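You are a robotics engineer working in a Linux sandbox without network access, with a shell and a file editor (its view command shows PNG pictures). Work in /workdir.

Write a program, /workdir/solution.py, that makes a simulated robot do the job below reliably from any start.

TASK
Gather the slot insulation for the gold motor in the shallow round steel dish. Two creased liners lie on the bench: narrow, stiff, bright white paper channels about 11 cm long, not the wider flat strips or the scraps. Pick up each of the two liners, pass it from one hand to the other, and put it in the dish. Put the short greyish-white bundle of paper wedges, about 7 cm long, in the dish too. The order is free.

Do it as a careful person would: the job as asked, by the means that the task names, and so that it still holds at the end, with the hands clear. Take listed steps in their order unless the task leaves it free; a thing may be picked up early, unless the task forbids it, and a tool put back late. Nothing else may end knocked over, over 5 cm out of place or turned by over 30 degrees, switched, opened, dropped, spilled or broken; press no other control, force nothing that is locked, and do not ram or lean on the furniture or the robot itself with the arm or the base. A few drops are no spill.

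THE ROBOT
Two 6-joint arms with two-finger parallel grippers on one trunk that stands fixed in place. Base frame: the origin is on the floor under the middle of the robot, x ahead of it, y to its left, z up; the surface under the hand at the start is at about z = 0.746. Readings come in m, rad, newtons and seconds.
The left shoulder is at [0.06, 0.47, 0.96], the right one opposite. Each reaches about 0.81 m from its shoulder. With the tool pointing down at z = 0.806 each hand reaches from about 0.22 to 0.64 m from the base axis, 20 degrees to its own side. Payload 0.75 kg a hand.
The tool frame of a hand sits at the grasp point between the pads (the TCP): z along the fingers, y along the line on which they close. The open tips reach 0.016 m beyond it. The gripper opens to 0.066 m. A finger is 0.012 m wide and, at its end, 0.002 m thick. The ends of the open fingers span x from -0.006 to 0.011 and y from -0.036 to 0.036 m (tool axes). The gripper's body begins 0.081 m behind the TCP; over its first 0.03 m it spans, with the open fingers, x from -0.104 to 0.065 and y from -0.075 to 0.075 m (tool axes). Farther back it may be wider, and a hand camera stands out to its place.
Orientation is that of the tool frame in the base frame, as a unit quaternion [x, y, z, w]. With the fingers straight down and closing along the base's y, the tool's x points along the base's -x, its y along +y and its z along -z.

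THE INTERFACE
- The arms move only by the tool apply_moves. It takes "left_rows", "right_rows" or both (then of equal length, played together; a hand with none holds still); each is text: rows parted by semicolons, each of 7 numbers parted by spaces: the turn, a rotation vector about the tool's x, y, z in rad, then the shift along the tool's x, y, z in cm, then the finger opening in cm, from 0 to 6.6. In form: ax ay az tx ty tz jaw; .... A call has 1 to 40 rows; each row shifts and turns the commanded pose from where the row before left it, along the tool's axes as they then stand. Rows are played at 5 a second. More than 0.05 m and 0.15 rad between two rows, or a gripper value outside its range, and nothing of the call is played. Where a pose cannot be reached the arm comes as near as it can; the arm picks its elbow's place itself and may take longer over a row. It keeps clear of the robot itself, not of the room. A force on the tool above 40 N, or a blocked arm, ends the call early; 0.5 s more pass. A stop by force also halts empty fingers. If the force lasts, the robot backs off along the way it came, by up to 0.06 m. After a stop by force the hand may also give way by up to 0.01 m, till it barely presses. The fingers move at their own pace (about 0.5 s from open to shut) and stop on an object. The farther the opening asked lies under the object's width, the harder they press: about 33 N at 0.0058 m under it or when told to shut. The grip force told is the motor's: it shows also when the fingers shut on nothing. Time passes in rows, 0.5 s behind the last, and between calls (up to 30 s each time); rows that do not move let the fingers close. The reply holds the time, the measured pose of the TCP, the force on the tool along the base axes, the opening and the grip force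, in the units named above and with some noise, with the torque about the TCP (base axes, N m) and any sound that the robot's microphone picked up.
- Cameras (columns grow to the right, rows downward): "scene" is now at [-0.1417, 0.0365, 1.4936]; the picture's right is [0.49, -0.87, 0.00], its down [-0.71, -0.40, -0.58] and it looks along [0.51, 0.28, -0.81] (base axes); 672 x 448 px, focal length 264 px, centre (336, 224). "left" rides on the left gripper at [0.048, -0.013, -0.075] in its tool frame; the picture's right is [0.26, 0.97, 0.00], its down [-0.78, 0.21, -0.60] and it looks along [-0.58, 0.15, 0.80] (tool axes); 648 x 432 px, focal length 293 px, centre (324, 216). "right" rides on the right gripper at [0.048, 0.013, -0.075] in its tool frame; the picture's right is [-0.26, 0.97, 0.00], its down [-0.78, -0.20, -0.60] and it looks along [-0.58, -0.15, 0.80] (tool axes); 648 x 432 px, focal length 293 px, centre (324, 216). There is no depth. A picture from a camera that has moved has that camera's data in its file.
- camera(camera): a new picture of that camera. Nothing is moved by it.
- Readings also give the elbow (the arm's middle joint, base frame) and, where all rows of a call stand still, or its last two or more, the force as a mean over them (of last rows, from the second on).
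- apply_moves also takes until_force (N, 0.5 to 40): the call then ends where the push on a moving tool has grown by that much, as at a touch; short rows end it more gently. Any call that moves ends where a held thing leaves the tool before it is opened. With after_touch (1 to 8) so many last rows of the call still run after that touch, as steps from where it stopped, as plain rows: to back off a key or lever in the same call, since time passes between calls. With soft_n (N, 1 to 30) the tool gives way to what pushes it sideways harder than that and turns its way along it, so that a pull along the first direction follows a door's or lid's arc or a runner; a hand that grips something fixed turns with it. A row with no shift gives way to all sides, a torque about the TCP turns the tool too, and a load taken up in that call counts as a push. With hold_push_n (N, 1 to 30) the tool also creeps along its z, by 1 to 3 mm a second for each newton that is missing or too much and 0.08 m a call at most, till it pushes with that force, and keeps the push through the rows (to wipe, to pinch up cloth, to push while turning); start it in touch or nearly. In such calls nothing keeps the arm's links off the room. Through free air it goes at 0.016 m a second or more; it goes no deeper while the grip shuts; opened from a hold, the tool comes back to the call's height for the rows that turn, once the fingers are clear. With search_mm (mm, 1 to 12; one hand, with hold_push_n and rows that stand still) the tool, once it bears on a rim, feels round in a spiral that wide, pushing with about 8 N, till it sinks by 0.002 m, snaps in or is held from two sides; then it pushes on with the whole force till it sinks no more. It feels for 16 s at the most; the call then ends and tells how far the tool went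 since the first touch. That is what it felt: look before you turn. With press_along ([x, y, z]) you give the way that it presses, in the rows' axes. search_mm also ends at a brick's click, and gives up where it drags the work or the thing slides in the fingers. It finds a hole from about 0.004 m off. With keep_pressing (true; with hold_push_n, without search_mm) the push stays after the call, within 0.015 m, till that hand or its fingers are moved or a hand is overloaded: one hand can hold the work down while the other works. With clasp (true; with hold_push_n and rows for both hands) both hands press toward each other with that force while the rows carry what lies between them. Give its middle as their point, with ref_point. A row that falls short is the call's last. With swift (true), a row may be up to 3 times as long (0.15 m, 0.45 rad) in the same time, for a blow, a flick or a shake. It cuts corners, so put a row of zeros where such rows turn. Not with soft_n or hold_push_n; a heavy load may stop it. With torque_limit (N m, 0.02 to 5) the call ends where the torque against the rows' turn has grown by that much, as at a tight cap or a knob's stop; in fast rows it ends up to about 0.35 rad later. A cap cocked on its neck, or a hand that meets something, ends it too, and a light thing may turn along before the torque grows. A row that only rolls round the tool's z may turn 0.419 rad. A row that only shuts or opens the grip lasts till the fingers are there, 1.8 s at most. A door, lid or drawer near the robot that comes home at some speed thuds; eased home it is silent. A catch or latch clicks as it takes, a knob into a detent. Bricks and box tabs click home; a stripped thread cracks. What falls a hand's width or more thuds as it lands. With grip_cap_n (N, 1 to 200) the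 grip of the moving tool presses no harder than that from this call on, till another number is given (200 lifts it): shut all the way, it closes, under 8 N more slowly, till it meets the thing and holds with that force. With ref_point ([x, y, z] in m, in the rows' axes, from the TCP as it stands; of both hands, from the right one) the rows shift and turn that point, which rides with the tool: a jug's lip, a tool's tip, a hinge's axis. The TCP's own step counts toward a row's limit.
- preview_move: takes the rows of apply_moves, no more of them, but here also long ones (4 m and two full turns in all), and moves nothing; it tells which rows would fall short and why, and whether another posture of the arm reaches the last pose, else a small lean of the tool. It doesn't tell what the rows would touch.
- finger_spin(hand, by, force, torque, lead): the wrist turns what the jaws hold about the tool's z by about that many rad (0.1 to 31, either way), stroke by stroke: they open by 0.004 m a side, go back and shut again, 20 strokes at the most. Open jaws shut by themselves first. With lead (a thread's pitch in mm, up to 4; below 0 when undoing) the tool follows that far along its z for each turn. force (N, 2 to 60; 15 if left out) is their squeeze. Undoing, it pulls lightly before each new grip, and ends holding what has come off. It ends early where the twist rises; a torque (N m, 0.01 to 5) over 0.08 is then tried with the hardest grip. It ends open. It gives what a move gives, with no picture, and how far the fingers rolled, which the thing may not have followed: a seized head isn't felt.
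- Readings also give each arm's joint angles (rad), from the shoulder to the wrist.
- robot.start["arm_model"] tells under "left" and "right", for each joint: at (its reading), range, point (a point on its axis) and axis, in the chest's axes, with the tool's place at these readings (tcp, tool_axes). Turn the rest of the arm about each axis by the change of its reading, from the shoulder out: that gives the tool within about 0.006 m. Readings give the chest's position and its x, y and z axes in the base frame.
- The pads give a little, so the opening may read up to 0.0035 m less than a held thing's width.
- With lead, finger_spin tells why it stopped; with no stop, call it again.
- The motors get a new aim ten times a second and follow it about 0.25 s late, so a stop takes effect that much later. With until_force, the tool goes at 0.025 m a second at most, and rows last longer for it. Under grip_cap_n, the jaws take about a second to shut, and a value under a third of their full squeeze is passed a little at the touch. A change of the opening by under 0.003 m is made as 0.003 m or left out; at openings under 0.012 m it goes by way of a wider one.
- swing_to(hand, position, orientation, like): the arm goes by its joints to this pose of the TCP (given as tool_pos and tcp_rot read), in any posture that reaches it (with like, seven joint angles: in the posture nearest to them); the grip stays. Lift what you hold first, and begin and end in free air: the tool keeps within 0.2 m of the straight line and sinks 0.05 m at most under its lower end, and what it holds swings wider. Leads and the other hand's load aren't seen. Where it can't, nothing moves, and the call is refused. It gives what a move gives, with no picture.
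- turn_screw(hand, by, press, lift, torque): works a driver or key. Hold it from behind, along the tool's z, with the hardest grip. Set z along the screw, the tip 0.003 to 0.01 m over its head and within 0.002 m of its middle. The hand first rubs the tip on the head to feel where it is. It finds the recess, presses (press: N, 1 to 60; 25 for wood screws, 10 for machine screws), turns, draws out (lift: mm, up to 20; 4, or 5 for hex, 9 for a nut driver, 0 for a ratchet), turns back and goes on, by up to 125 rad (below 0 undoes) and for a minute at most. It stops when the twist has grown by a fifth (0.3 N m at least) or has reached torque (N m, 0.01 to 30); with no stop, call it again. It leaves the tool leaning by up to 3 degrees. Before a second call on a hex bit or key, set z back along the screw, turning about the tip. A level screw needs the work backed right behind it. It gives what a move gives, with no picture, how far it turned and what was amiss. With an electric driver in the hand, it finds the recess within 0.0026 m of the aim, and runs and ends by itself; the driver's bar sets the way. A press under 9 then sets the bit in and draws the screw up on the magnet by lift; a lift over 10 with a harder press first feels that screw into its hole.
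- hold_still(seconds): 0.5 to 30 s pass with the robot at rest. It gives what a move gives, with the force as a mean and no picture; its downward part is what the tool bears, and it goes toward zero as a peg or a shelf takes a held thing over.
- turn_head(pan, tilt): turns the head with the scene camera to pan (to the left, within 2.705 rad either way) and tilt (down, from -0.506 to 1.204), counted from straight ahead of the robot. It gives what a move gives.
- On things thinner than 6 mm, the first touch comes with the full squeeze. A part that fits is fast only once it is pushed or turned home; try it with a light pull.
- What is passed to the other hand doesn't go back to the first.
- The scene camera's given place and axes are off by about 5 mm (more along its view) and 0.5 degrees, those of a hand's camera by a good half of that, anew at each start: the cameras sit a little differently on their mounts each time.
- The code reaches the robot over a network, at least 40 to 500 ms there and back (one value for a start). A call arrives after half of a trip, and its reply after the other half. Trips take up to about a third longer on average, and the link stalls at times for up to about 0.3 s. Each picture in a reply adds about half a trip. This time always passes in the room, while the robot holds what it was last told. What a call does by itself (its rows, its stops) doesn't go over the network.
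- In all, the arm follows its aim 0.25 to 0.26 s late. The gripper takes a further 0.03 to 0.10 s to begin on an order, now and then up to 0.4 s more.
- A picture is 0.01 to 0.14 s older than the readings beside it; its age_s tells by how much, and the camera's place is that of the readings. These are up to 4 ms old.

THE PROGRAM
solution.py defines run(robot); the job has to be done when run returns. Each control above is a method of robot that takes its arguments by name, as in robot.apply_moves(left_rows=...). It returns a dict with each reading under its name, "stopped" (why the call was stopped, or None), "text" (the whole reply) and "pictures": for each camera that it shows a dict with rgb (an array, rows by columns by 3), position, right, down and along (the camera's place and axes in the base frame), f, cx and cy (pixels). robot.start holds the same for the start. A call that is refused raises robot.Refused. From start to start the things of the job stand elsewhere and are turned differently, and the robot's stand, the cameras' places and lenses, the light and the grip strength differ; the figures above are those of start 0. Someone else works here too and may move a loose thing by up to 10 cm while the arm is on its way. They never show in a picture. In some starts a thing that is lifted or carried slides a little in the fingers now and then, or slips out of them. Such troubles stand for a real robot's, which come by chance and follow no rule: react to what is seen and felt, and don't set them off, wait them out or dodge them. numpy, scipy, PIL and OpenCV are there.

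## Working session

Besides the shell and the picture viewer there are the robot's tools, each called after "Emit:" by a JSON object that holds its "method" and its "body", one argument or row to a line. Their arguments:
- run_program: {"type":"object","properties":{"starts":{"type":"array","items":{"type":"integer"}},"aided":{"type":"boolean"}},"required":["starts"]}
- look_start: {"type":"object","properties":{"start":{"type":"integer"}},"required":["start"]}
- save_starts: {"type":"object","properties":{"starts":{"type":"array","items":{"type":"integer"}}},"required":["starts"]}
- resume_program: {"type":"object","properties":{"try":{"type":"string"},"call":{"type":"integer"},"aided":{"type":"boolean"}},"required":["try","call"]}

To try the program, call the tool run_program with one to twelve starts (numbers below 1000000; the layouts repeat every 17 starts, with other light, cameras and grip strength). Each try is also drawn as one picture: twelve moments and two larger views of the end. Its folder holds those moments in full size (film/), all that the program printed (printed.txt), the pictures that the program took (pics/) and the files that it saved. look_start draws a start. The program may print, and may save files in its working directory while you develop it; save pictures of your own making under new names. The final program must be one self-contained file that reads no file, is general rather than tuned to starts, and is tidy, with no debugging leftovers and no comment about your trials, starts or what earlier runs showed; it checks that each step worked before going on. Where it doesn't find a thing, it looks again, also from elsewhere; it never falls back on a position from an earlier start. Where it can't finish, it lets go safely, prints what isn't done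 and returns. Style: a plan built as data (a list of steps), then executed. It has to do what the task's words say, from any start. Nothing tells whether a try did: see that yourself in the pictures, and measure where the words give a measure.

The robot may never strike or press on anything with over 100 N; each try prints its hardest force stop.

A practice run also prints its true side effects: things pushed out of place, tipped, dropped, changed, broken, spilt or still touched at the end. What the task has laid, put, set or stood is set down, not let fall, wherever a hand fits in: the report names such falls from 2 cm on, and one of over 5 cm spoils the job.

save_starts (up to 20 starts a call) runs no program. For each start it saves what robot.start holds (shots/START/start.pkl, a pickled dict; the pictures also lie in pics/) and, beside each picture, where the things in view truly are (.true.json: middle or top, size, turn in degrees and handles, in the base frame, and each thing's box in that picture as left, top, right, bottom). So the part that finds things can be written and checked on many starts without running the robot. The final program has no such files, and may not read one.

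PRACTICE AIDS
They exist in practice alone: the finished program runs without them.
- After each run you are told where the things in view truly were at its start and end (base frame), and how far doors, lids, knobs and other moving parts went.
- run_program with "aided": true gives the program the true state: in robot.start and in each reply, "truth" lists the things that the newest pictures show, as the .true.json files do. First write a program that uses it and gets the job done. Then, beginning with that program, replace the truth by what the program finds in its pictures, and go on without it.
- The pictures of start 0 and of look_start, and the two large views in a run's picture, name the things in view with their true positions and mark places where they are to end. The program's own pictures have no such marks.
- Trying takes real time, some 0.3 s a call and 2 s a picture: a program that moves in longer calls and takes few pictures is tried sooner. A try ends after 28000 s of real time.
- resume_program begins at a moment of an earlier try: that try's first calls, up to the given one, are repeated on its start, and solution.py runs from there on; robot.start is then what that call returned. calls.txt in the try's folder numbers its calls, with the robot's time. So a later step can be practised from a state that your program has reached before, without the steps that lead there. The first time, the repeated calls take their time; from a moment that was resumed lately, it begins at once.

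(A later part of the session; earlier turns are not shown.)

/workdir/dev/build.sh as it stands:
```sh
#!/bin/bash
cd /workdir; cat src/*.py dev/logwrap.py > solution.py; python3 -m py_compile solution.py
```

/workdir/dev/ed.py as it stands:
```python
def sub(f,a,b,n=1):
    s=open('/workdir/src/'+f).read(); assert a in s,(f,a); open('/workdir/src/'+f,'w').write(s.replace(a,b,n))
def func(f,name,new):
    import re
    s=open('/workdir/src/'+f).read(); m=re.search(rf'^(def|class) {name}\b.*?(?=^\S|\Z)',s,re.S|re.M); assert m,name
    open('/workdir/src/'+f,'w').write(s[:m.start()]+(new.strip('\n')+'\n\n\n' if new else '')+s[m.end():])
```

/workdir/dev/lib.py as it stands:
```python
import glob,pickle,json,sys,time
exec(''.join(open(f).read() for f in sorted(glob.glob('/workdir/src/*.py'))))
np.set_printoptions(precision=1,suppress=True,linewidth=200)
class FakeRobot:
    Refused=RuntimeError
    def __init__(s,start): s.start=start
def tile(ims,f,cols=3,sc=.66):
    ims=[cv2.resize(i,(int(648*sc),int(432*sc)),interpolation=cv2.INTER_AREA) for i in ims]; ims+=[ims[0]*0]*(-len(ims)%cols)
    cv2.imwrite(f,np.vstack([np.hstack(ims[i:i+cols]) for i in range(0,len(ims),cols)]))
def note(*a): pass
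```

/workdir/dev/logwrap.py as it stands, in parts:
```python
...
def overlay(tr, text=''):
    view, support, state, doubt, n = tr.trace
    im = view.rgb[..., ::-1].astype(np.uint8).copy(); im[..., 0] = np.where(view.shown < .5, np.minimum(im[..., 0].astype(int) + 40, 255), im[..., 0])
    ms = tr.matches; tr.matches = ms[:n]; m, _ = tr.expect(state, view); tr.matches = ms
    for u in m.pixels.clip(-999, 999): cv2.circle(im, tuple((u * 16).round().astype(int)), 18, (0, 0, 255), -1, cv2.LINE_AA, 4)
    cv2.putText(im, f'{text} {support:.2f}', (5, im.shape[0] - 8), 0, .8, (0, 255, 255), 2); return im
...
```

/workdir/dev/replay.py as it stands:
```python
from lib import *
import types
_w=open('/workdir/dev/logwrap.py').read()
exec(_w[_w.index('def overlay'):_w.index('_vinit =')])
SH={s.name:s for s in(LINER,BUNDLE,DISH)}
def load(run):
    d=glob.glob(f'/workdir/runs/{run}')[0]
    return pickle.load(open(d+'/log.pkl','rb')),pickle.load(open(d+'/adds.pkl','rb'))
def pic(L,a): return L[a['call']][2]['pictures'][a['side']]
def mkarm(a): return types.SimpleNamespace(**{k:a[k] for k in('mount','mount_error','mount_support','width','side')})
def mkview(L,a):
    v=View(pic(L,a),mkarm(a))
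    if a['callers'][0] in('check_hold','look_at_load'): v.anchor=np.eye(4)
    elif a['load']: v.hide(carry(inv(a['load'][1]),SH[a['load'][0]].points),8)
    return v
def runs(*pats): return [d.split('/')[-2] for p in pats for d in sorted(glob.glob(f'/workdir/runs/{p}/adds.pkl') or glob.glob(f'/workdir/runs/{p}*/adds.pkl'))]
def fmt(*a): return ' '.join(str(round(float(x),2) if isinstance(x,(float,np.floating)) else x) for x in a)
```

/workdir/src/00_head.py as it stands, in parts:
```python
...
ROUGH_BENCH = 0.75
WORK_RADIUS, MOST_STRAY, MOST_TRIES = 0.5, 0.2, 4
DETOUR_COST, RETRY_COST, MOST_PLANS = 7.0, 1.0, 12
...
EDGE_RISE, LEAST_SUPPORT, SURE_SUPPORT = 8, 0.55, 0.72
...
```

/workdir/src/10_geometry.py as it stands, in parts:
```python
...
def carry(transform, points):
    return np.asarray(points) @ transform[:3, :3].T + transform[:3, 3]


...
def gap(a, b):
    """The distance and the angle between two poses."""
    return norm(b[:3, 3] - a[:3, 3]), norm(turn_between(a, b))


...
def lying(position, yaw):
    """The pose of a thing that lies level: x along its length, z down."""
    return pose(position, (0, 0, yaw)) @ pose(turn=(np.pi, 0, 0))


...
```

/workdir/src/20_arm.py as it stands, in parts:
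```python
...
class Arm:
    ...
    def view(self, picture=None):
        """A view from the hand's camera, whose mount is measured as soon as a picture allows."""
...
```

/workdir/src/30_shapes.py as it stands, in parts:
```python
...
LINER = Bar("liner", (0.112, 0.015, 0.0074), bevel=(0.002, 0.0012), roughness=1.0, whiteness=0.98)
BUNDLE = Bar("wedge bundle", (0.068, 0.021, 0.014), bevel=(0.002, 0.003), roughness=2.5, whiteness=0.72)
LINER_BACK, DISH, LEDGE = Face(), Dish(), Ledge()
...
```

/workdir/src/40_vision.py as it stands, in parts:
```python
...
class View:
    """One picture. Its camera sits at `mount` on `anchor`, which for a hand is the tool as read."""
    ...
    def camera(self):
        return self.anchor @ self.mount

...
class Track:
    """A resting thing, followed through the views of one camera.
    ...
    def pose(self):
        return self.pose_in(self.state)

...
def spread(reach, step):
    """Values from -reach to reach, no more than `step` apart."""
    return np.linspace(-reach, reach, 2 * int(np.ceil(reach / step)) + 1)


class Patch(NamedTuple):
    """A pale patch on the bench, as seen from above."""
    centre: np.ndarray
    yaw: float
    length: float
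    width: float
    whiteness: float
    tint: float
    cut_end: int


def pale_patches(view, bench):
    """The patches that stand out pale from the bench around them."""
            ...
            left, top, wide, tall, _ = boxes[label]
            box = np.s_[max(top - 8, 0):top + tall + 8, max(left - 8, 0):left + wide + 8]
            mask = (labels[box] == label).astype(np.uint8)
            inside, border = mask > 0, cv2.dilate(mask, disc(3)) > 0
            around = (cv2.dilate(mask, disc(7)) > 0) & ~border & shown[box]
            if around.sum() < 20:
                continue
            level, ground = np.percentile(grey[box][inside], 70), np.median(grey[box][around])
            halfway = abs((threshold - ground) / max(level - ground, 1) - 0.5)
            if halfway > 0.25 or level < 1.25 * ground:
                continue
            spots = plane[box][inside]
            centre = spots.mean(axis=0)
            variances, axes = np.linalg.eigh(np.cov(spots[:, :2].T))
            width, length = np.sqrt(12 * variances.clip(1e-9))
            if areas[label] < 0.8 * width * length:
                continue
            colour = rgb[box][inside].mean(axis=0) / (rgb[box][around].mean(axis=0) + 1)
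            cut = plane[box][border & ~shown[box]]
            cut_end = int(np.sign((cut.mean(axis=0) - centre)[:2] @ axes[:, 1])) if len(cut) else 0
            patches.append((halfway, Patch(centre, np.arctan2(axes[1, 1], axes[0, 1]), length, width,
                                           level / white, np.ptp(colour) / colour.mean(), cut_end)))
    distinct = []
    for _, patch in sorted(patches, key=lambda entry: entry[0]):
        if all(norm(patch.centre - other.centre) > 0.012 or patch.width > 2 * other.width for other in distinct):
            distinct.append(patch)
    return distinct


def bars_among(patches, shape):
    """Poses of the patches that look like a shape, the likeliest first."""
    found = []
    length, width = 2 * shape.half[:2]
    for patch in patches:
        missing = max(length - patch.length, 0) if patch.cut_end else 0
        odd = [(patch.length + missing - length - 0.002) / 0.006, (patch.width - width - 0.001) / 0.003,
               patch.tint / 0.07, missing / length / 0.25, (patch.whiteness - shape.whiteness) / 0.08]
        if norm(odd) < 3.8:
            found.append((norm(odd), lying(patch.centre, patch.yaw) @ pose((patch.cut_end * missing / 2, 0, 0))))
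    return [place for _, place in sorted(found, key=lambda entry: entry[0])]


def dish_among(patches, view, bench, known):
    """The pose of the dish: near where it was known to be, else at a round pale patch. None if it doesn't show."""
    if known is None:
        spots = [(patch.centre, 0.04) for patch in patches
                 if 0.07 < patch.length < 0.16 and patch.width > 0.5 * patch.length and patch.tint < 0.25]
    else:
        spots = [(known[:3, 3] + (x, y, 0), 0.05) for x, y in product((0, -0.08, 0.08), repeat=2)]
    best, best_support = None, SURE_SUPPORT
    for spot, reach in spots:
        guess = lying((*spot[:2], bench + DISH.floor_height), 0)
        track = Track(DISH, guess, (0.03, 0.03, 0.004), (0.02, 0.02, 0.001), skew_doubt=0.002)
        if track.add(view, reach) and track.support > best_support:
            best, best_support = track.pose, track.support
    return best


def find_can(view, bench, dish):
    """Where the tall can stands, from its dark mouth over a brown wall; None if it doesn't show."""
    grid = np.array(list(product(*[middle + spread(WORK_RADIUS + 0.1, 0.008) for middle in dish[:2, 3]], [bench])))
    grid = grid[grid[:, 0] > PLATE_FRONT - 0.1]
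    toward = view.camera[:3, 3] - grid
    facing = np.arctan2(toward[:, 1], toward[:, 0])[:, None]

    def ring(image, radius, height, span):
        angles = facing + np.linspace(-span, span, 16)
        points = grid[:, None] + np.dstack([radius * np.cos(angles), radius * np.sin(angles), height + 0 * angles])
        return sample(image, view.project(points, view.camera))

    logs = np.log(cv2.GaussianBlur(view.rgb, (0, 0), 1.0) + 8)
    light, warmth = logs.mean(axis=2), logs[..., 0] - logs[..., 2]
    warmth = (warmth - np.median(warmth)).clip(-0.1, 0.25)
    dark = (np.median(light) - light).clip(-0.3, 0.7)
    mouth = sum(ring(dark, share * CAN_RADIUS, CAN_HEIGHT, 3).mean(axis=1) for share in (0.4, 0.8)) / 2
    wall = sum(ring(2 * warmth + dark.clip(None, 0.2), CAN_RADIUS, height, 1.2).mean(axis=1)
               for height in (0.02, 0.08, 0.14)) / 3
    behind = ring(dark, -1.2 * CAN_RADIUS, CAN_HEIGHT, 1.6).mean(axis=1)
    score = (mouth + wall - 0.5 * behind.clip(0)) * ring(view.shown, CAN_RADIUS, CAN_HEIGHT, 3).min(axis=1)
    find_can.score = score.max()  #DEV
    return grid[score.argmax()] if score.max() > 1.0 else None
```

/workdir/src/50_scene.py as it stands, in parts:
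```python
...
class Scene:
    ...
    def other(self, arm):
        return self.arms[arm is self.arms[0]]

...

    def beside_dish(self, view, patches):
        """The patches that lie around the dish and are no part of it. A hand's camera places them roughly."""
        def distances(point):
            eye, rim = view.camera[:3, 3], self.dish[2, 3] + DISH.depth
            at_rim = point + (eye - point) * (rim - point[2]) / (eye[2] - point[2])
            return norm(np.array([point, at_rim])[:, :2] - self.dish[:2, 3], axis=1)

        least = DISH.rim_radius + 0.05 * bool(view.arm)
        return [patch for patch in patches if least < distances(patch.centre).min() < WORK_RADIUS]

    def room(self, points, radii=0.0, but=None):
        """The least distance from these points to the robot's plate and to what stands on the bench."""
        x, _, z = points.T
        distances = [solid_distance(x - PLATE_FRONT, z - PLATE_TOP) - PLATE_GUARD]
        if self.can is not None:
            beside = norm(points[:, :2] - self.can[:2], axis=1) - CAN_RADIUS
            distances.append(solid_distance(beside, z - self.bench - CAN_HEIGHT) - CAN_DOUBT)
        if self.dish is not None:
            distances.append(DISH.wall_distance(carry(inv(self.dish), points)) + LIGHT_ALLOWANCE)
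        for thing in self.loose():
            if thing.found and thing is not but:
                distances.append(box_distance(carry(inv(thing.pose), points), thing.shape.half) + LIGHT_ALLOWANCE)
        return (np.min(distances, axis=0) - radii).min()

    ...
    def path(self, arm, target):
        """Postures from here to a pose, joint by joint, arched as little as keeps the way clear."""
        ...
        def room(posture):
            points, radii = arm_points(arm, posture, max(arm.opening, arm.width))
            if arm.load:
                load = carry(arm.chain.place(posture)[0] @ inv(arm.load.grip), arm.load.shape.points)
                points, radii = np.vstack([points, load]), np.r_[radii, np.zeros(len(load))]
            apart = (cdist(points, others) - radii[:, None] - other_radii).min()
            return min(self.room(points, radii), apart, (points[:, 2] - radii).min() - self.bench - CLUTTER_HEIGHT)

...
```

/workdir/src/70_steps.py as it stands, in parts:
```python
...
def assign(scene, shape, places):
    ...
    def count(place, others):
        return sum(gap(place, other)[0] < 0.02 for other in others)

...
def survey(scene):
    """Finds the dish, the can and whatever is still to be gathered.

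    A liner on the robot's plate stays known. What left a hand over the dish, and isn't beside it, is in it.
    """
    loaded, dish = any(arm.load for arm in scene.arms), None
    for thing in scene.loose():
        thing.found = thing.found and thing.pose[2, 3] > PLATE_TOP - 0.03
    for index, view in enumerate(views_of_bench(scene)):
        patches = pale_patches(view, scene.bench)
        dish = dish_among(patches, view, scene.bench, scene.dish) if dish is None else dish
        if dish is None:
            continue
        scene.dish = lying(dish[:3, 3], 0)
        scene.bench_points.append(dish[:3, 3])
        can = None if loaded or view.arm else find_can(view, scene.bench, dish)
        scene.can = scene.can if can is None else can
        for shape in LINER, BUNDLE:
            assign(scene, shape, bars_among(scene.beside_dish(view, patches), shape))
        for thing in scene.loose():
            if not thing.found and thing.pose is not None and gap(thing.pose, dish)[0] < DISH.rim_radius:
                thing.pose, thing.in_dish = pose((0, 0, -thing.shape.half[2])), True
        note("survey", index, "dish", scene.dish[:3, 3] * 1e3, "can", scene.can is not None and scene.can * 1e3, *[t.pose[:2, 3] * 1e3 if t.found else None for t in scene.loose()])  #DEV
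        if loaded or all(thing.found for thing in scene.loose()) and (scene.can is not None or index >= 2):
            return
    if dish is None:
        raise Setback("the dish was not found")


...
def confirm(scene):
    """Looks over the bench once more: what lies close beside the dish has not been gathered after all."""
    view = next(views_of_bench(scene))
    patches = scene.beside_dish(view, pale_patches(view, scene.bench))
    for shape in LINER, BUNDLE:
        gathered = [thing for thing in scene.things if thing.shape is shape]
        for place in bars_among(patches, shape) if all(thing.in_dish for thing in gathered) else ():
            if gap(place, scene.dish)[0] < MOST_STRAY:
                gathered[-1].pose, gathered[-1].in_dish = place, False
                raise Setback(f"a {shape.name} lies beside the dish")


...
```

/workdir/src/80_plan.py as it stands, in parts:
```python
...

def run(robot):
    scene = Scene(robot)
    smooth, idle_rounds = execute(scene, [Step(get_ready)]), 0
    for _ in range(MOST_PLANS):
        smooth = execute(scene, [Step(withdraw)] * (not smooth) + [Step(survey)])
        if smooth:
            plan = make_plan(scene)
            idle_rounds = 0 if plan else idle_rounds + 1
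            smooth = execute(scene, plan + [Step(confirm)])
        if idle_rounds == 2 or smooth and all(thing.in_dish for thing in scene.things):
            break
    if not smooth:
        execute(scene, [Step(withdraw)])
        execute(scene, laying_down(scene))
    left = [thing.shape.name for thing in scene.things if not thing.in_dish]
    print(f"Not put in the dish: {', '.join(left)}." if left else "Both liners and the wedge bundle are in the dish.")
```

View /workdir/pics/v.png

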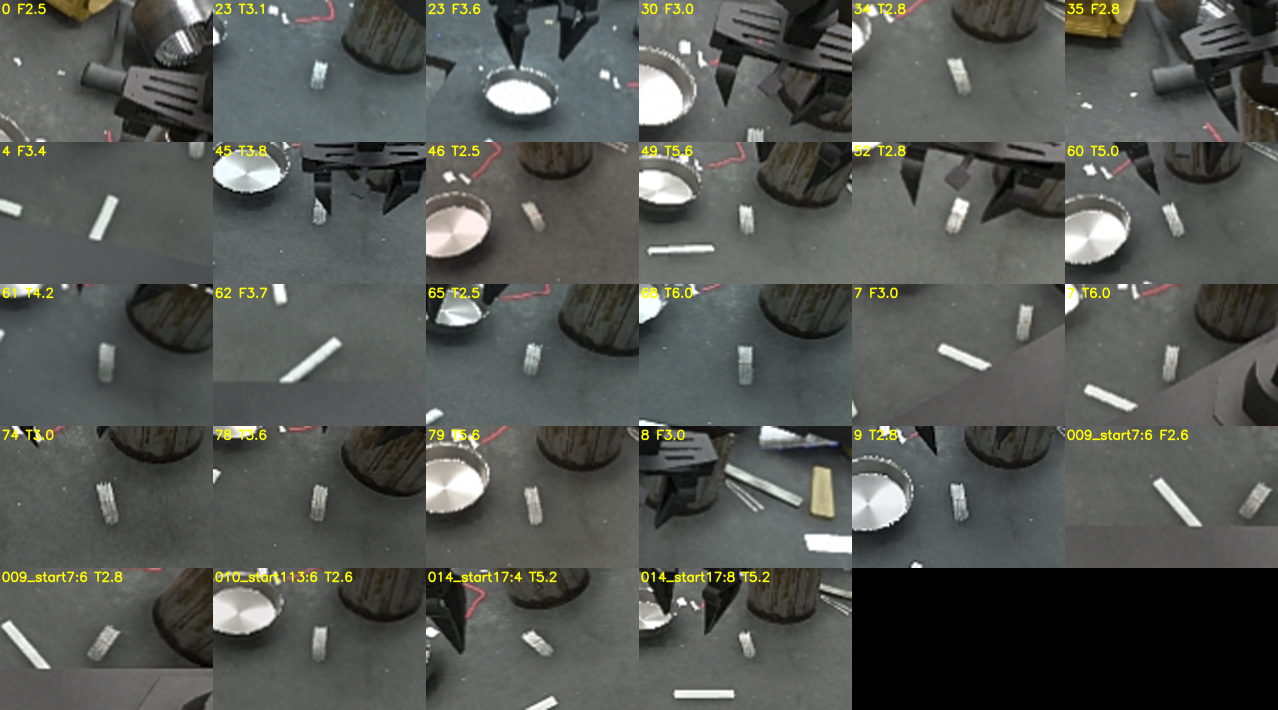

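```bash
cd /workdir; cat > /tmp/e.py <<'E'
import sys; sys.path.insert(0,'dev')
from ed import *
sub('40_vision.py','''    tint: float
    cut_end: int
''','''    tint: float
    cut_end: int
    bias: float
''')
sub('40_vision.py','''    """A pale patch on the bench, as seen from above."""''','''    """A pale patch on the bench, as seen from above. `bias` tells how far from half its contrast it is outlined."""''')
sub('40_vision.py','''            halfway = abs((threshold - ground) / max(level - ground, 1) - 0.5)
            if halfway > 0.25 or''','''            bias = abs((threshold - ground) / max(level - ground, 1) - 0.5)
            if bias > 0.25 or''')
s=open('src/40_vision.py').read()
a=s.index('            patches.append((halfway');b=s.index('def bars_among')
s=s[:a]+'''            patches.append(Patch(centre, np.arctan2(axes[1, 1], axes[0, 1]), length, width, level / white,
                                 np.ptp(colour) / colour.mean(), cut_end, bias))
    return patches


def distinct(rated):
    """The patches from pairs of rating and patch, the lowest rated first, and only one for each spot."""
    kept = []
    for _, patch in sorted(rated, key=itemgetter(0)):
        if all(norm(patch.centre - other.centre) > 0.02 for other in kept):
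            kept.append(patch)
    return kept


'''+s[b:]
open('src/40_vision.py','w').write(s)
func('40_vision.py','bars_among','''
def bars_among(patches, view, shape, dish):
    """Poses of the patches around the dish that look like a shape, the likeliest first."""
    length, width = 2 * shape.half[:2]
    eye, rated = view.camera[:3, 3], []
    for patch in patches:
        at_rim = patch.centre + (eye - patch.centre) * (dish[2, 3] + DISH.depth - patch.centre[2]) / (eye - patch.centre)[2]
        distance = min(norm(spot[:2] - dish[:2, 3]) for spot in (patch.centre, at_rim))
        missing = max(length - patch.length, 0) if patch.cut_end else 0
        odd = norm([(patch.length + missing - length - 0.002) / 0.006, (patch.width - width - 0.001) / 0.003,
                    (patch.whiteness - shape.whiteness) / 0.08, patch.tint / 0.07, patch.bias / 0.12,
                    missing / length / 0.25, max(distance - WORK_RADIUS, 0) / 0.04])
        if odd < 3.8 and distance > DISH.rim_radius + HAND_VIEW_DOUBT * bool(view.arm):
            whole = carry(lying(patch.centre, patch.yaw), (patch.cut_end * missing / 2, 0, 0))
            rated.append((odd, patch._replace(centre=whole)))
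    bars_among.rated = rated  #DEV
    return [lying(patch.centre, patch.yaw) for patch in distinct(rated)]
''')
sub('40_vision.py','''        spots = [(patch.centre, 0.04) for patch in patches
                 if 0.07 < patch.length < 0.16 and patch.width > 0.5 * patch.length and patch.tint < 0.25]
''','''        round_ones = [(patch.bias, patch) for patch in patches
                      if 0.07 < patch.length < 0.16 and patch.width > 0.5 * patch.length and patch.tint < 0.25]
        spots = [(patch.centre, 0.04) for patch in distinct(round_ones)]
''')
sub('40_vision.py','spread(WORK_RADIUS + 0.1, 0.008)','spread(2 * WORK_RADIUS, 0.008)')
sub('00_head.py','WORK_RADIUS, MOST_STRAY, MOST_TRIES = 0.5, 0.2, 4','WORK_RADIUS, MOST_STRAY, MOST_TRIES, HAND_VIEW_DOUBT = 0.3, 0.2, 4, 0.05')
s=open('src/50_scene.py').read();a=s.index('    def beside_dish');b=s.index('    def room(self');open('src/50_scene.py','w').write(s[:a]+s[b:])
sub('70_steps.py','bars_among(scene.beside_dish(view, patches), shape)','bars_among(patches, view, shape, dish)')
sub('70_steps.py','scene.beside_dish(view, pale_patches(view, scene.bench))','pale_patches(view, scene.bench)')
sub('70_steps.py','bars_among(patches, shape) if','bars_among(patches, view, shape, scene.dish) if')
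sub('70_steps.py','gap(place, other)[0] < 0.02 for','gap(place, other)[0] < 0.035 for')
E
python3 /tmp/e.py; cat > dev/t_rank.py <<'E'
from replay import *
items=[]
for f in sorted(glob.glob('shots/*/start.pkl')):
    d=f[:-9];items.append((d[6:-1],pickle.load(open(f,'rb'))['pictures']['scene'],json.load(open(d+'pics/000_scene.true.json'))['things']))
for r in runs('009','010','014','016','017'):
    L,A=load(r);items+=[(f'{r}:{i}',R['pictures']['scene'],R['truth']) for i,(n,k,R) in enumerate(L) if n=='camera' and k['camera']=='scene' and 'truth' in R and i<20]
O={'creased':[],'bundle':[]};E={'creased':[],'bundle':[]};out=[]
for n,p,T in items:
    d=[t for t in T if 'dish' in t['name']]
    if not d: continue
    v=View(p);P=pale_patches(v,.75);dish=dish_among(P,v,.75,None)
    if dish is None or norm(dish[:2,3]-d[0]['centre'][:2])>.03: out.append(f'{n} dish {dish is not None}');dish=lying(d[0]['centre'],0)
    allc=[np.array(t['centre']) for t in T if 'creased' in t['name'] and 'goal' not in t['name']]
    for sh,nm in((LINER,'creased'),(BUNDLE,'bundle')):
        c=[np.array(t['centre']) for t in T if nm in t['name'] and 'goal' not in t['name']]
        B=[b[:3,3] for b in bars_among(P,v,sh,dish)];od=[min(o for o,q in bars_among.rated if norm(q.centre-b)<1e-6) for b in B]
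        for k,b in enumerate(B):
            e=min([norm((b-x)[:2]) for x in c],default=9)
            if e<.035: O[nm].append(od[k]);E[nm].append(e*1e3)
            elif min([norm((b-x)[:2]) for x in allc],default=9)>.035: out.append(f'{n} FALSE {nm} rank {k} odd {od[k]:.1f}')
        for x in c:
            if min([norm((b-x)[:2]) for b in B],default=9)>.035: out.append(f'{n} miss {nm}')
print('; '.join(out))
for k in O: print(k,len(O[k]),np.percentile(O[k],[50,90,97,100]),np.percentile(E[k],[50,90,100]))
E
time python3 dev/t_rank.py
```

```text
0 FALSE bundle rank 1 odd 2.6; 11 FALSE bundle rank 1 odd 3.5; 15 FALSE bundle rank 1 odd 2.9; 21 FALSE bundle rank 1 odd 2.6; 22 dish False; 26 FALSE bundle rank 1 odd 3.4; 29 FALSE bundle rank 1 odd 3.2; 30 FALSE bundle rank 1 odd 3.3; 34 FALSE bundle rank 1 odd 3.5; 35 FALSE bundle rank 1 odd 2.4; 37 FALSE bundle rank 1 odd 3.4; 43 FALSE bundle rank 1 odd 3.3; 44 FALSE bundle rank 1 odd 3.3; 5 FALSE bundle rank 1 odd 3.7; 55 FALSE bundle rank 1 odd 3.5; 56 FALSE bundle rank 1 odd 3.8; 59 FALSE bundle rank 1 odd 3.8; 64 FALSE bundle rank 1 odd 2.7; 64 FALSE bundle rank 2 odd 3.0; 65 dish False; 79 FALSE bundle rank 2 odd 3.6; 8 FALSE bundle rank 1 odd 3.1; 82 dish False; 82 FALSE bundle rank 1 odd 2.9; 010_start108:6 dish True; 010_start112:6 FALSE bundle rank 1 odd 3.1; 014_start17:6 dish False; 014_start17:6 miss creased; 014_start17:6 miss creased; 014_start17:6 miss bundle; 014_start23:8 dish False; 014_start23:8 miss creased; 014_start23:8 miss bundle; 017_start38:10 FALSE bundle rank 1 odd 3.5
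creased 209 [0.9 1.8 2.1 3.5] [ 7.  15.1 31.1]
bundle 104 [1.  1.9 2.2 3.7] [ 8.4 18.2 33.5]
real	1m4.320s
user	1m5.971s
sys	0m2.233s
```

```bash
cd /workdir; cat > /tmp/a.py <<'E'
import sys; sys.path.insert(0,'dev')
from replay import *
ims=[]
_a=Track.add
def add(t,v,*a):
    r=_a(t,v,*a);print('  ',r,round(t.support,2),t.guess[:2,3]*1e3,t.pose[:3,3]*1e3)
    if r: ims.append(overlay(t))
    return r
Track.add=add
R=load('010_start108')[0][6][2];v=View(R['pictures']['scene']);P=pale_patches(v,.75);print([t['centre'] for t in R['truth'] if 'dish' in t['name']]);dish_among(P,v,.75,None)
for s in 22,65,82:
    p=pickle.load(open(f'shots/{s}/start.pkl','rb'))['pictures']['scene'];v=View(p);P=pale_patches(v,.75);print(s);dish_among(P,v,.75,None);ims.append(np.ascontiguousarray(p['rgb'][...,::-1]))
tile(ims[:6],'pics/v.png',3,.66)
E
python3 /tmp/a.py
```

```text
[[0.535, 0.083, 0.778]]
   True 0.97 [576.9 100.3] [563.2  96.8 765.6]
   False 0.48 [ 858.  -950.6] [ 858.  -950.6  763. ]
22
   True 0.7 [585.5 -34.4] [579.7 -12.7 764.3]
   False 0.32 [870.9 333.1] [870.9 333.1 763. ]
   False 0.49 [606.8  58.5] [606.8  58.5 763. ]
65
   True 0.62 [ 624.8 -746.7] [ 627.5 -715.2  763.6]
   True 0.58 [  857.1 -1059. ] [  872.6 -1081.4   764.1]
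82
   True 0.71 [602.  -16.3] [592.5  -6.3 763.1]
   True 0.69 [ 852.7 -953.3] [ 827.3 -913.6  761.6]
   False 0.26 [ 803.9 -539.6] [ 803.9 -539.6  763. ]
   False 0.49 [651.8  93.4] [651.8  93.4 763. ]
```

```bash
cd /workdir; cat > dev/t_dish2.py <<'E'
from replay import *
items=[]
for f in sorted(glob.glob('shots/*/start.pkl')):
    d=f[:-9];items.append((d[6:-1],pickle.load(open(f,'rb'))['pictures']['scene'],json.load(open(d+'pics/000_scene.true.json'))['things'],0))
for r in runs('009','010','014','016','017'):
    L,A=load(r);I=[(f'{r}:{i}',R['pictures']['scene'],R['truth'],i>=20) for i,(n,k,R) in enumerate(L) if n=='camera' and k['camera']=='scene' and 'truth' in R];items+=I[:4]
_a=Track.add;got=[]
def add(t,v,*a):
    r=_a(t,v,*a)
    if r: got.append((t.support,t.pose[:3,3]))
    return r
Track.add=add
S={0:([],[]),1:([],[])}
for n,p,T,late in items:
    d=[t for t in T if 'dish' in t['name']];c=np.array(d[0]['centre']) if d else np.ones(3)*9
    v=View(p);P=pale_patches(v,.75);del got[:];dish_among(P,v,.75,lying(c+[.05,-.04,0],0) if late and d else None)
    S[late][0].append((round(float(max([s for s,x in got if norm(x-c)<.045],default=0)),2),n));S[late][1].append((round(float(max([s for s,x in got if norm(x-c)>.045],default=0)),2),n))
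for k in S: print(k,len(S[k][0]),'true',sorted(S[k][0])[:16],'\nfalse',sorted(S[k][1])[-6:])
E
time python3 dev/t_dish2.py
```

```text
0 106 true [(0.0, '014_start17:6'), (0.0, '014_start23:8'), (0.62, '65'), (0.7, '22'), (0.71, '82'), (0.75, '014_start17:8'), (0.75, '24'), (0.75, '48'), (0.75, '5'), (0.77, '49'), (0.82, '014_start23:6'), (0.82, '017_start49:6'), (0.83, '014_start17:4'), (0.83, '2'), (0.83, '56'), (0.84, '17')] 
false [(0.71, '017_start49:6'), (0.73, '32'), (0.73, '61'), (0.77, '64'), (0.77, '85'), (0.78, '15')]
1 17 true [(0.78, '017_start39:63'), (0.8, '017_start49:227'), (0.85, '009_start14:35'), (0.85, '009_start14:51'), (0.88, '017_start45:34'), (0.9, '017_start45:197'), (0.9, '017_start49:80'), (0.91, '017_start2:198'), (0.91, '017_start38:218'), (0.92, '017_start39:187'), (0.93, '009_start14:116'), (0.93, '017_start39:211'), (0.95, '017_start3:207'), (0.95, '017_start6:166'), (0.97, '017_start26:164'), (0.97, '017_start26:171')] 
false [(0.0, '017_start45:197'), (0.0, '017_start45:34'), (0.0, '017_start49:227'), (0.0, '017_start49:80'), (0.0, '017_start6:166'), (0.56, '017_start38:218')]
real	1m37.404s
user	1m35.413s
sys	0m2.082s
```

```bash
cd /workdir; cat > /tmp/e.py <<'E'
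import sys; sys.path.insert(0,'dev')
from ed import *
sub('40_vision.py','''    best, best_support = None, SURE_SUPPORT
''','''    best, best_merit = None, SURE_SUPPORT
''')
sub('40_vision.py','''        if track.add(view, reach) and track.support > best_support:
            best, best_support = track.pose, track.support
''','''        if track.add(view, reach):
            out_of_place = known is None and not bars_among(patches, view, LINER, track.pose)
            if (merit := track.support - 0.1 * out_of_place) > best_merit:
                best, best_merit = track.pose, merit
''')
sub('80_plan.py','''    left = [thing.shape.name for thing in scene.things if not thing.in_dish]
    print(f"Not put in the dish: {', '.join(left)}." if left else "Both liners and the wedge bundle are in the dish.")
''','''    report(scene)
''')
sub('80_plan.py','''def run(robot):''','''def report(scene):
    undone = [f"a {thing.shape.name} is not in the dish" for thing in scene.things if not thing.in_dish]
    undone += ["a liner was not passed over" for thing in scene.things if thing.shape is LINER and not thing.passed_to]
    print(f"Not done: {'; '.join(undone)}." if undone else "Both liners and the wedge bundle are in the dish.")


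def run(robot):''')
E
python3 /tmp/e.py; dev/build.sh
```

```text
(no output)
```

Emit:
{"method": "run_program", "body": {
  "starts": [26,39,65,52,34,24,64,85]
}}

```text
start 26: the program ran to its end; ended at 287 s after 143 calls; force stops 0; side effects: none; picture: runs/018_start26/film.png
truly, at the start (base frame, m): creased slot liner middle [0.423, 0.225, 0.751], turned -116.0 degrees; steel parts dish middle [0.43, 0.014, 0.768], turned 16.0 degrees; creased slot liner middle [0.26, -0.029, 0.751], turned 60.0 degrees; short wedge bundle middle [0.422, -0.137, 0.754], turned 89.0 degrees; open varnish can middle [0.564, -0.247, 0.832], turned 109.0 degrees; paper scrap middle [0.585, -0.056, 0.748], turned 89.0 degrees; paper offcut middle [0.605, -0.028, 0.747], its own corners [[0.591, -0.022, 0.747], [0.593, -0.038, 0.747], [0.618, -0.035, 0.747], [0.616, -0.019, 0.747]], 100% lying open; red wire offcut middle [0.634, -0.109, 0.749], turned 89.0 degrees; white wire offcut middle [0.537, -0.367, 0.748], turned 89.0 degrees; flat steel bar middle [0.597, -0.351, 0.752], turned 143.0 degrees
truly, at the end (base frame, m): creased slot liner middle [0.441, 0.004, 0.764], turned -50.0 degrees; steel parts dish middle [0.43, 0.014, 0.768], turned 16.0 degrees; creased slot liner middle [0.431, 0.017, 0.764], turned -51.0 degrees; short wedge bundle middle [0.42, 0.008, 0.775], turned 143.0 degrees; flat liner blank middle [0.431, -0.503, 0.748], its own corners [[0.451, -0.448, 0.747], [0.417, -0.446, 0.747], [0.411, -0.558, 0.747], [0.445, -0.559, 0.747]], 100% lying open; flat liner blank middle [0.428, -0.638, 0.748], its own corners [[0.443, -0.581, 0.747], [0.409, -0.582, 0.747], [0.413, -0.694, 0.747], [0.447, -0.693, 0.747]],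 100% lying open; wooden tamping stick middle [0.543, -0.502, 0.754], turned 73.0 degrees; white wire offcut middle [0.537, -0.367, 0.748], turned 89.0 degrees; open varnish can middle [0.564, -0.247, 0.832], turned 109.0 degrees; flat steel bar middle [0.597, -0.351, 0.752], turned 143.0 degrees
Both liners and the wedge bundle are in the dish.

start 39: the program ran to its end; ended at 274 s after 144 calls; force stops 0; side effects: none; picture: runs/018_start39/film.png
truly, at the start (base frame, m): creased slot liner middle [0.477, 0.166, 0.744], turned -109.0 degrees; steel parts dish middle [0.573, 0.019, 0.762], turned -137.0 degrees; creased slot liner middle [0.325, 0.091, 0.744], turned 178.0 degrees; short wedge bundle middle [0.419, -0.113, 0.748], turned 50.0 degrees; open varnish can middle [0.46, -0.289, 0.826], turned 70.0 degrees; paper scrap middle [0.597, -0.153, 0.741], turned 50.0 degrees; white wire offcut middle [0.364, -0.365, 0.742], turned 50.0 degrees; red wire offcut middle [0.602, -0.225, 0.742], turned 50.0 degrees; paper offcut middle [0.63, -0.144, 0.741], its own corners [[0.623, -0.13, 0.741], [0.615, -0.144, 0.741], [0.636, -0.157, 0.741], [0.645, -0.144, 0.741]], 100% lying open; flat steel bar middle [0.42, -0.39, 0.746], turned 104.0 degrees; flat liner blank middle [0.196, -0.403, 0.741], its own corners [[0.246, -0.373, 0.741], [0.221, -0.35, 0.741], [0.146, -0.433, 0.741], [0.171, -0.456, 0.741]], 100% lying open
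truly, at the end (base frame, m): creased slot liner middle [0.572, 0.016, 0.764], turned -49.0 degrees; steel parts dish middle [0.573, 0.019, 0.762], turned -137.0 degrees; creased slot liner middle [0.581, 0.024, 0.758], turned 49.0 degrees; short wedge bundle middle [0.554, 0.005, 0.772], turned 131.0 degrees; spiral notebook middle [0.374, -0.616, 0.799], turned 122.0 degrees; flux tin lid middle [0.303, -0.631, 0.795], turned -150.0 degrees; wooden tamping stick middle [0.283, -0.473, 0.748], turned 34.0 degrees; cotton tape bobbin middle [0.504, -0.479, 0.777], turned 9.0 degrees; open varnish can middle [0.46, -0.289, 0.826], turned 70.0 degrees; flat steel bar middle [0.42, -0.39, 0.746], turned 104.0 degrees; white wire offcut middle [0.364, -0.365, 0.742], turned 50.0 degrees; solder flux tin middle [0.303, -0.631, 0.77], turned -150.0 degrees; polyester film roll middle [0.343, -0.77, 0.87], turned 50.0 degrees; flat liner blank middle [0.196, -0.403, 0.741], its own corners [[0.246, -0.373, 0.741], [0.221, -0.35, 0.741], [0.146, -0.433, 0.741], [0.171, -0.456, 0.741]], 100% lying open; wooden block middle [0.619, -0.516, 0.786], turned 103.0 degrees; binding tape offcut middle [0.557, -0.591, 0.742], its own corners [[0.526, -0.58, 0.741], [0.525, -0.59, 0.741], [0.588, -0.601, 0.742], [0.588, -0.592, 0.742]], 100% lying open
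Both liners and the wedge bundle are in the dish.

start 65: the program ran to its end; ended at 438 s after 224 calls; force stops 0; side effects: none; picture: runs/018_start65/film.png
truly, at the start (base frame, m): creased slot liner middle [0.567, -0.492, 0.762], turned 88.0 degrees; steel parts dish middle [0.612, -0.716, 0.779], turned 42.0 degrees; creased slot liner middle [0.406, -0.517, 0.762], turned -169.0 degrees; short wedge bundle middle [0.453, -0.777, 0.765], turned 43.0 degrees
truly, at the end (base frame, m): creased slot liner middle [0.609, -0.731, 0.775], turned 81.0 degrees; steel parts dish middle [0.613, -0.717, 0.779], turned 43.0 degrees; creased slot liner middle [0.618, -0.705, 0.775], turned -99.0 degrees; short wedge bundle middle [0.615, -0.709, 0.787], turned -2.0 degrees; open varnish can middle [0.473, -0.956, 0.844], turned 63.0 degrees
Both liners and the wedge bundle are in the dish.

start 52: the program ran to its end; ended at 406 s after 224 calls; force stops 0; side effects: none; picture: runs/018_start52/film.png
truly, at the start (base frame, m): creased slot liner middle [0.504, 0.233, 0.76], turned -20.0 degrees; steel parts dish middle [0.648, 0.113, 0.777], turned -94.0 degrees; creased slot liner middle [0.409, 0.089, 0.76], turned -61.0 degrees; short wedge bundle middle [0.532, -0.104, 0.763], turned 83.0 degrees
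truly, at the end (base frame, m): creased slot liner middle [0.642, 0.098, 0.779], turned -100.0 degrees; steel parts dish middle [0.648, 0.113, 0.777], turned -94.0 degrees; creased slot liner middle [0.643, 0.093, 0.773], turned -106.0 degrees; short wedge bundle middle [0.64, 0.123, 0.777], turned -110.0 degrees; flat liner blank middle [0.506, -0.468, 0.757], its own corners [[0.532, -0.415, 0.756], [0.498, -0.41, 0.756], [0.481, -0.521, 0.756], [0.515, -0.526, 0.757]], 100% lying open; flat liner blank middle [0.491, -0.602, 0.757], its own corners [[0.511, -0.547, 0.756], [0.477, -0.545, 0.756], [0.47, -0.657, 0.756], [0.504, -0.659, 0.756]], 100% lying open; wooden tamping stick middle [0.618, -0.478, 0.763], turned 68.0 degrees
Both liners and the wedge bundle are in the dish.

start 34: the program ran to its end; ended at 315 s after 155 calls; force stops 0; side effects: none; picture: runs/018_start34/film.png
truly, at the start (base frame, m): creased slot liner middle [0.431, 0.112, 0.761], turned 155.0 degrees; steel parts dish middle [0.597, -0.051, 0.778], turned 98.0 degrees; creased slot liner middle [0.364, -0.163, 0.761], turned -5.0 degrees; short wedge bundle middle [0.5, -0.262, 0.764], turned 93.0 degrees; paper scrap middle [0.579, 0.299, 0.758], turned 93.0 degrees; open varnish can middle [0.65, -0.362, 0.842], turned 113.0 degrees
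truly, at the end (base frame, m): creased slot liner middle [0.604, -0.059, 0.774], turned -59.0 degrees; steel parts dish middle [0.597, -0.051, 0.778], turned 98.0 degrees; creased slot liner middle [0.593, -0.04, 0.774], turned 121.0 degrees; short wedge bundle middle [0.589, -0.059, 0.785], turned 130.0 degrees; flat liner blank middle [0.534, -0.626, 0.758], its own corners [[0.55, -0.57, 0.757], [0.516, -0.57, 0.757], [0.518, -0.682, 0.757], [0.552, -0.682, 0.757]], 100% lying open; open varnish can middle [0.65, -0.362, 0.842], turned 113.0 degrees; white wire offcut middle [0.631, -0.484, 0.758], turned 93.0 degrees
Both liners and the wedge bundle are in the dish.

start 24: the program ran to its end; ended at 397 s after 211 calls; force stops 0; side effects: none; picture: runs/018_start24/film.png
truly, at the start (base frame, m): creased slot liner middle [0.291, 0.162, 0.758], turned -52.0 degrees; steel parts dish middle [0.572, 0.142, 0.775], turned 163.0 degrees; creased slot liner middle [0.386, -0.033, 0.758], turned -15.0 degrees; short wedge bundle middle [0.48, -0.11, 0.761], turned 93.0 degrees; open varnish can middle [0.63, -0.21, 0.839], turned 113.0 degrees; paper scrap middle [0.637, -0.018, 0.755], turned 93.0 degrees; paper offcut middle [0.655, 0.011, 0.754], its own corners [[0.641, 0.017, 0.754], [0.644, 0.001, 0.754], [0.669, 0.005, 0.754], [0.666, 0.021, 0.754]], 100% lying open; white wire offcut middle [0.61, -0.332, 0.756], turned 93.0 degrees; red wire offcut middle [0.69, -0.068, 0.756], turned 93.0 degrees
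truly, at the end (base frame, m): creased slot liner middle [0.567, 0.129, 0.771], turned -111.0 degrees; steel parts dish middle [0.572, 0.142, 0.775], turned 163.0 degrees; creased slot liner middle [0.573, 0.151, 0.771], turned -109.0 degrees; short wedge bundle middle [0.572, 0.151, 0.782], turned -136.0 degrees; flat liner blank middle [0.513, -0.474, 0.755], its own corners [[0.53, -0.418, 0.754], [0.496, -0.418, 0.754], [0.497, -0.53, 0.754], [0.531, -0.53, 0.754]], 100% lying open; flat liner blank middle [0.519, -0.609, 0.755], its own corners [[0.531, -0.551, 0.754], [0.497, -0.555, 0.754], [0.508, -0.666, 0.754], [0.541, -0.663, 0.754]], 100% lying open; wooden tamping stick middle [0.625, -0.466, 0.761], turned 77.0 degrees
Both liners and the wedge bundle are in the dish.

start 64: the program ran to its end; ended at 292 s after 143 calls; force stops 0; side effects: none; picture: runs/018_start64/film.png
truly, at the start (base frame, m): creased slot liner middle [0.407, 0.206, 0.747], turned -151.0 degrees; steel parts dish middle [0.482, 0.043, 0.765], turned 169.0 degrees; creased slot liner middle [0.335, 0.02, 0.747], turned -174.0 degrees; short wedge bundle middle [0.45, -0.131, 0.751], turned 96.0 degrees; paper offcut middle [0.619, 0.0, 0.744], its own corners [[0.604, 0.004, 0.744], [0.608, -0.011, 0.744], [0.633, -0.005, 0.744], [0.629, 0.01, 0.744]], 100% lying open; paper scrap middle [0.602, -0.03, 0.744], turned 96.0 degrees; open varnish can middle [0.605, -0.223, 0.829], turned 116.0 degrees
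truly, at the end (base frame, m): creased slot liner middle [0.472, 0.054, 0.768], turned -57.0 degrees; steel parts dish middle [0.482, 0.043, 0.765], turned 169.0 degrees; creased slot liner middle [0.489, 0.054, 0.761], turned 50.0 degrees; short wedge bundle middle [0.481, 0.035, 0.773], turned 140.0 degrees; flat liner blank middle [0.502, -0.492, 0.744], its own corners [[0.516, -0.435, 0.744], [0.482, -0.437, 0.744], [0.489, -0.549, 0.744], [0.523, -0.547, 0.744]], 100% lying open; flat liner blank middle [0.515, -0.627, 0.744], its own corners [[0.524, -0.569, 0.744], [0.49, -0.574, 0.744], [0.507, -0.684, 0.744], [0.541, -0.679, 0.744]], 100% lying open; wooden tamping stick middle [0.614, -0.478, 0.751], turned 80.0 degrees; white wire offcut middle [0.592, -0.345, 0.745], turned 96.0 degrees
Both liners and the wedge bundle are in the dish.

start 85: the program ran to its end; ended at 276 s after 140 calls; force stops 0; side effects: none; picture: runs/018_start85/film.png
truly, at the start (base frame, m): creased slot liner middle [0.324, 0.257, 0.754], turned 155.0 degrees; steel parts dish middle [0.49, 0.094, 0.771], turned 98.0 degrees; creased slot liner middle [0.257, -0.018, 0.754], turned -5.0 degrees; short wedge bundle middle [0.392, -0.117, 0.757], turned 93.0 degrees; paper scrap middle [0.459, 0.25, 0.751], turned 93.0 degrees; open varnish can middle [0.542, -0.217, 0.835], turned 113.0 degrees; paper scrap middle [0.549, -0.025, 0.751], turned 93.0 degrees; paper offcut middle [0.567, 0.005, 0.75], its own corners [[0.553, 0.01, 0.75], [0.556, -0.006, 0.75], [0.581, -0.001, 0.75], [0.578, 0.015, 0.75]], 100% lying open; red wire offcut middle [0.602, -0.074, 0.752], turned 93.0 degrees
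truly, at the end (base frame, m): creased slot liner middle [0.493, 0.1, 0.775], turned 141.0 degrees; steel parts dish middle [0.49, 0.094, 0.771], turned 98.0 degrees; creased slot liner middle [0.497, 0.102, 0.767], turned -119.0 degrees; short wedge bundle middle [0.479, 0.076, 0.781], turned 142.0 degrees; flat liner blank middle [0.427, -0.481, 0.751], its own corners [[0.443, -0.425, 0.75], [0.409, -0.425, 0.75], [0.411, -0.537, 0.75], [0.445, -0.537, 0.75]], 100% lying open; flat liner blank middle [0.434, -0.616, 0.751], its own corners [[0.445, -0.558, 0.75], [0.411, -0.562, 0.75], [0.422, -0.673, 0.75], [0.456, -0.67, 0.75]], 100% lying open; wooden tamping stick middle [0.539, -0.473, 0.757], turned 77.0 degrees; white wire offcut middle [0.524, -0.339, 0.752], turned 93.0 degrees; open varnish can middle [0.542, -0.217, 0.835], turned 113.0 degrees; flat steel bar middle [0.582, -0.318, 0.755], turned 147.0 degrees; flux tin lid middle [0.661, -0.575, 0.805], turned -107.0 degrees
Both liners and the wedge bundle are in the dish.
```

```bash
cd /workdir; cp -r src bak/src_018; cat > dev/health.py <<'E'
import glob,re,sys,numpy as np
for f in [f for p in sys.argv[1:] for f in sorted(glob.glob(f'runs/{p}*/notes.txt'))]:
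    step='';o=[];W=[]
    for l in open(f):
        m=re.search(r'\d+s (\w+) ?(\w+)? ?(\d)?',l)
        if m:
            step=m[1]
            if m[2]: o.append({'pick_up':'p','hand_over':'h','put_in_dish':'d','lay_on_bench':'B','lay_on_ledge':'E'}[m[1]]+m[2][0].upper()+m[3])
        m=re.search(r'#(\d+) (\w+) +(ok|NO) ([\d.]+) d \[(.*?)\] r \[(.*?)\] skew \[(.*?)\] sz \[(.*?)\]',l)
        if m:
            d,r,sk,sz=(np.array(x.split(),float) for x in m.groups()[4:])
            if float(m[4])<(.66 if m[2]=='wedge' else .75) or np.linalg.norm(d)>48 or abs(sk).max()>6.5 or abs(sz[1])>19: W.append(f'#{m[1]} {step[:4]} {m[2]} {m[4]} d{np.linalg.norm(d):.0f} sk{abs(sk).max():.0f} sz{sz[1]:.0f}')
        m=re.search(r'(\d+) (touch|take) \[(.*?)\]',l)
        if m and (abs(np.array(m[3].split(),float))>((4,3.5,4.5) if m[2]=='touch' else 2.5)).any(): W.append(m[0])
        m=re.search(r'(\d+) placed \[(.*?)\] wanted \[(.*?)\]',l)
        if m:
            e=np.array(m[2].split(),float)-np.array(m[3].split(),float)
            if np.hypot(*e[:2])>4 or e[2]<-11: W.append(f'{m[1]} placed {e.round()}')
        m=re.search(r'(\d+) lower .* lag ([\d.]+) Fz ([-\d.]+)',l)
        if m and (float(m[2])>12 or float(m[3])>14): W.append(f'{m[1]} lag{m[2]} F{m[3]}')
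        m=re.search(r'survey (\d+)',l)
        if m and m[1]!='0': o.append('s'+m[1])
        if 'SETBACK' in l or 'FAULT' in l: o.append('!');W.append(l.strip()[:110])
    print(f.split('/')[1],' '.join(o),'|','; '.join(W))
E
python3 dev/health.py 018; cat dev/ledge.py; grep -A12 lay_on_ledge runs/018_start65/notes.txt | grep -E "#|placed" | cut -c1-140
```

```text
018_start24 pR1 hL1 dL1 pL0 BL0 pR0 hL0 dL0 pR2 BR2 pL2 dL2 | 188 touch [-1.3  1.6 -4.9]
018_start26 pL0 hR0 dR0 pR1 hL1 dL1 pR2 dR2 | 99 placed [  2.   3. -12.]
018_start34 pL0 hR0 dR0 pL1 hR1 dR1 pR2 dR2 | 78 lag19.36 F9.3; 114 lag24.0 F9.9; 133 touch [-2.6  2.6 -4.7]
018_start39 pR1 hL1 dL1 pL0 hR0 dR0 pR2 dR2 | 
018_start52 pR0 hL0 dL0 pL1 BL1 pR1 hL1 dL1 pR2 BR2 pL2 dL2 | 147 touch [-1.2  0.4 -8.3]; 155 touch [-0.4 -0.1 -7.6]; 164 touch [-0.4  0.9 -7.4]
018_start64 pR0 hL0 dL0 pL1 hR1 dR1 pR2 dR2 | 
018_start65 s1 s2 pR0 ER0 pL0 hR0 dR0 pR1 ER1 pL1 hR1 dR1 pR2 dR2 | 
018_start85 pR0 hL0 dL0 pL1 hR1 dR1 pR2 dR2 | 67 lag0.0 F15.5; 118 touch [-2.1  4.  -5.4]
from replay import *
ims=[]
for r in runs(*sys.argv[1:]):
    L,A=load(r);N=open(f'runs/{r}/notes.txt').read().split('\n')
    for k,l in enumerate(N):
        if 'lay_on_ledge' in l:
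            i0=int(l[:3]);side=l.split()[3];n=0
            i1=int(next(x for x in N[k+1:] if 's pick_up' in x or 'withdraw' in x)[:3])
            for i in range(i0+1,i1):
                nm,kw,rep=L[i]
                if nm!='camera':continue
                t=[(np.array(t['centre'])*1e3,t.get('yaw_deg',t.get('turn_deg',t.get('turn')))) for t in rep.get('truth',[]) if 'creased' in t['name'] and abs(t['centre'][1])<.1]
                if n in(0,4,5): print(r,i,np.array(L[i-1][2][side+'_tool_pos'])*1e3,*t)
                if n in(0,2,4,5): ims.append(np.array(rep['pictures'][side]['rgb'],np.uint8)[...,::-1])
                n+=1
tile(ims,'pics/v.png',4,.7)
 32 #5 edge  ok 0.79 d [ 2.6 -0.   0.1] r [-0.   0.   0.3] skew [ 1.2 -0.8 -2. ] sz [-0.  0.] play [-0. -0.  0.]
 33 #6 liner ok 0.97 d [-0.4 -0.   0.3] r [ 0.9 -0.1 -0.2] skew [-0. -0.  0.] sz [ 0.1 -1. ] play [ 0.  0. -0.]
 35 #7 edge  ok 0.81 d [ 2.7 -0.   0.6] r [-0.   0.   0.3] skew [ 1.3 -0.8 -1.9] sz [0.  0.1] play [ 0.  -0.   0.1]
 37 #8 edge  ok 0.89 d [ 2.9 -0.   2.1] r [-0.  -0.   0.3] skew [ 0.8 -0.9 -2.1] sz [-0.  0.] play [ 0.2 -0.   0.2]
 44 placed [-16.2  -0.8  -3.7] wanted [-16.    0.   -3.7] [  73.1  -43.5   66.6   -1.2   68.3 -103.7]
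 53 #9 liner ok 0.95 d [-7.  -5.4  6.5] r [-0.1 -0.4 -0.5] skew [0.4 2.5 0.2] sz [ 0.1 -0.4] play [ 0. -0.  0.]
 55 #10 liner ok 0.99 d [-6.3 -2.   5.8] r [ 0.2 -0.4 -0.4] skew [1.9 2.8 0.7] sz [-0.   0.3] play [-0.2  0.2  0. ]
119 #24 edge  ok 0.8 d [ 2.6 -0.   0. ] r [-0.   0.   0.3] skew [ 0.6 -0.9 -2.1] sz [0. 0.] play [-0.  0.  0.]
120 #25 liner ok 0.99 d [-1.1 -0.   1.1] r [ 0.4  5.4 -0.2] skew [-0. -0.  0.] sz [-0.2  0.2] play [ 0.   0.1 -0.1]
122 #26 edge  ok 0.77 d [2.5 0.  1.1] r [ 0.  -0.   0.4] skew [ 1.  -0.8 -1.9] sz [ 0. -0.] play [ 0.4 -0.   0.2]
124 #27 edge  ok 0.86 d [ 2.7 -0.   2.3] r [ 0.  -0.   0.5] skew [ 0.8 -0.9 -1.9] sz [ 0.  -0.2] play [ 0.3 -0.   0.2]
130 placed [-18.4   1.7  -4.5] wanted [-16.    0.   -3.7] [  71.1  -42.5   65.9    4.9   70.1 -108.2]
139 #28 liner ok 0.92 d [-10.   -5.8   6.7] r [-0.3 -0.3 -0.4] skew [1.  2.2 0.3] sz [0.1 0. ] play [ 0. -0.  0.]
141 #29 liner ok 0.95 d [-8.8 -2.7  6. ] r [-0.5 -0.3 -0.9] skew [2.7 2.7 0.2] sz [-0.1  0.4] play [-0.3  0.   0.1]
```

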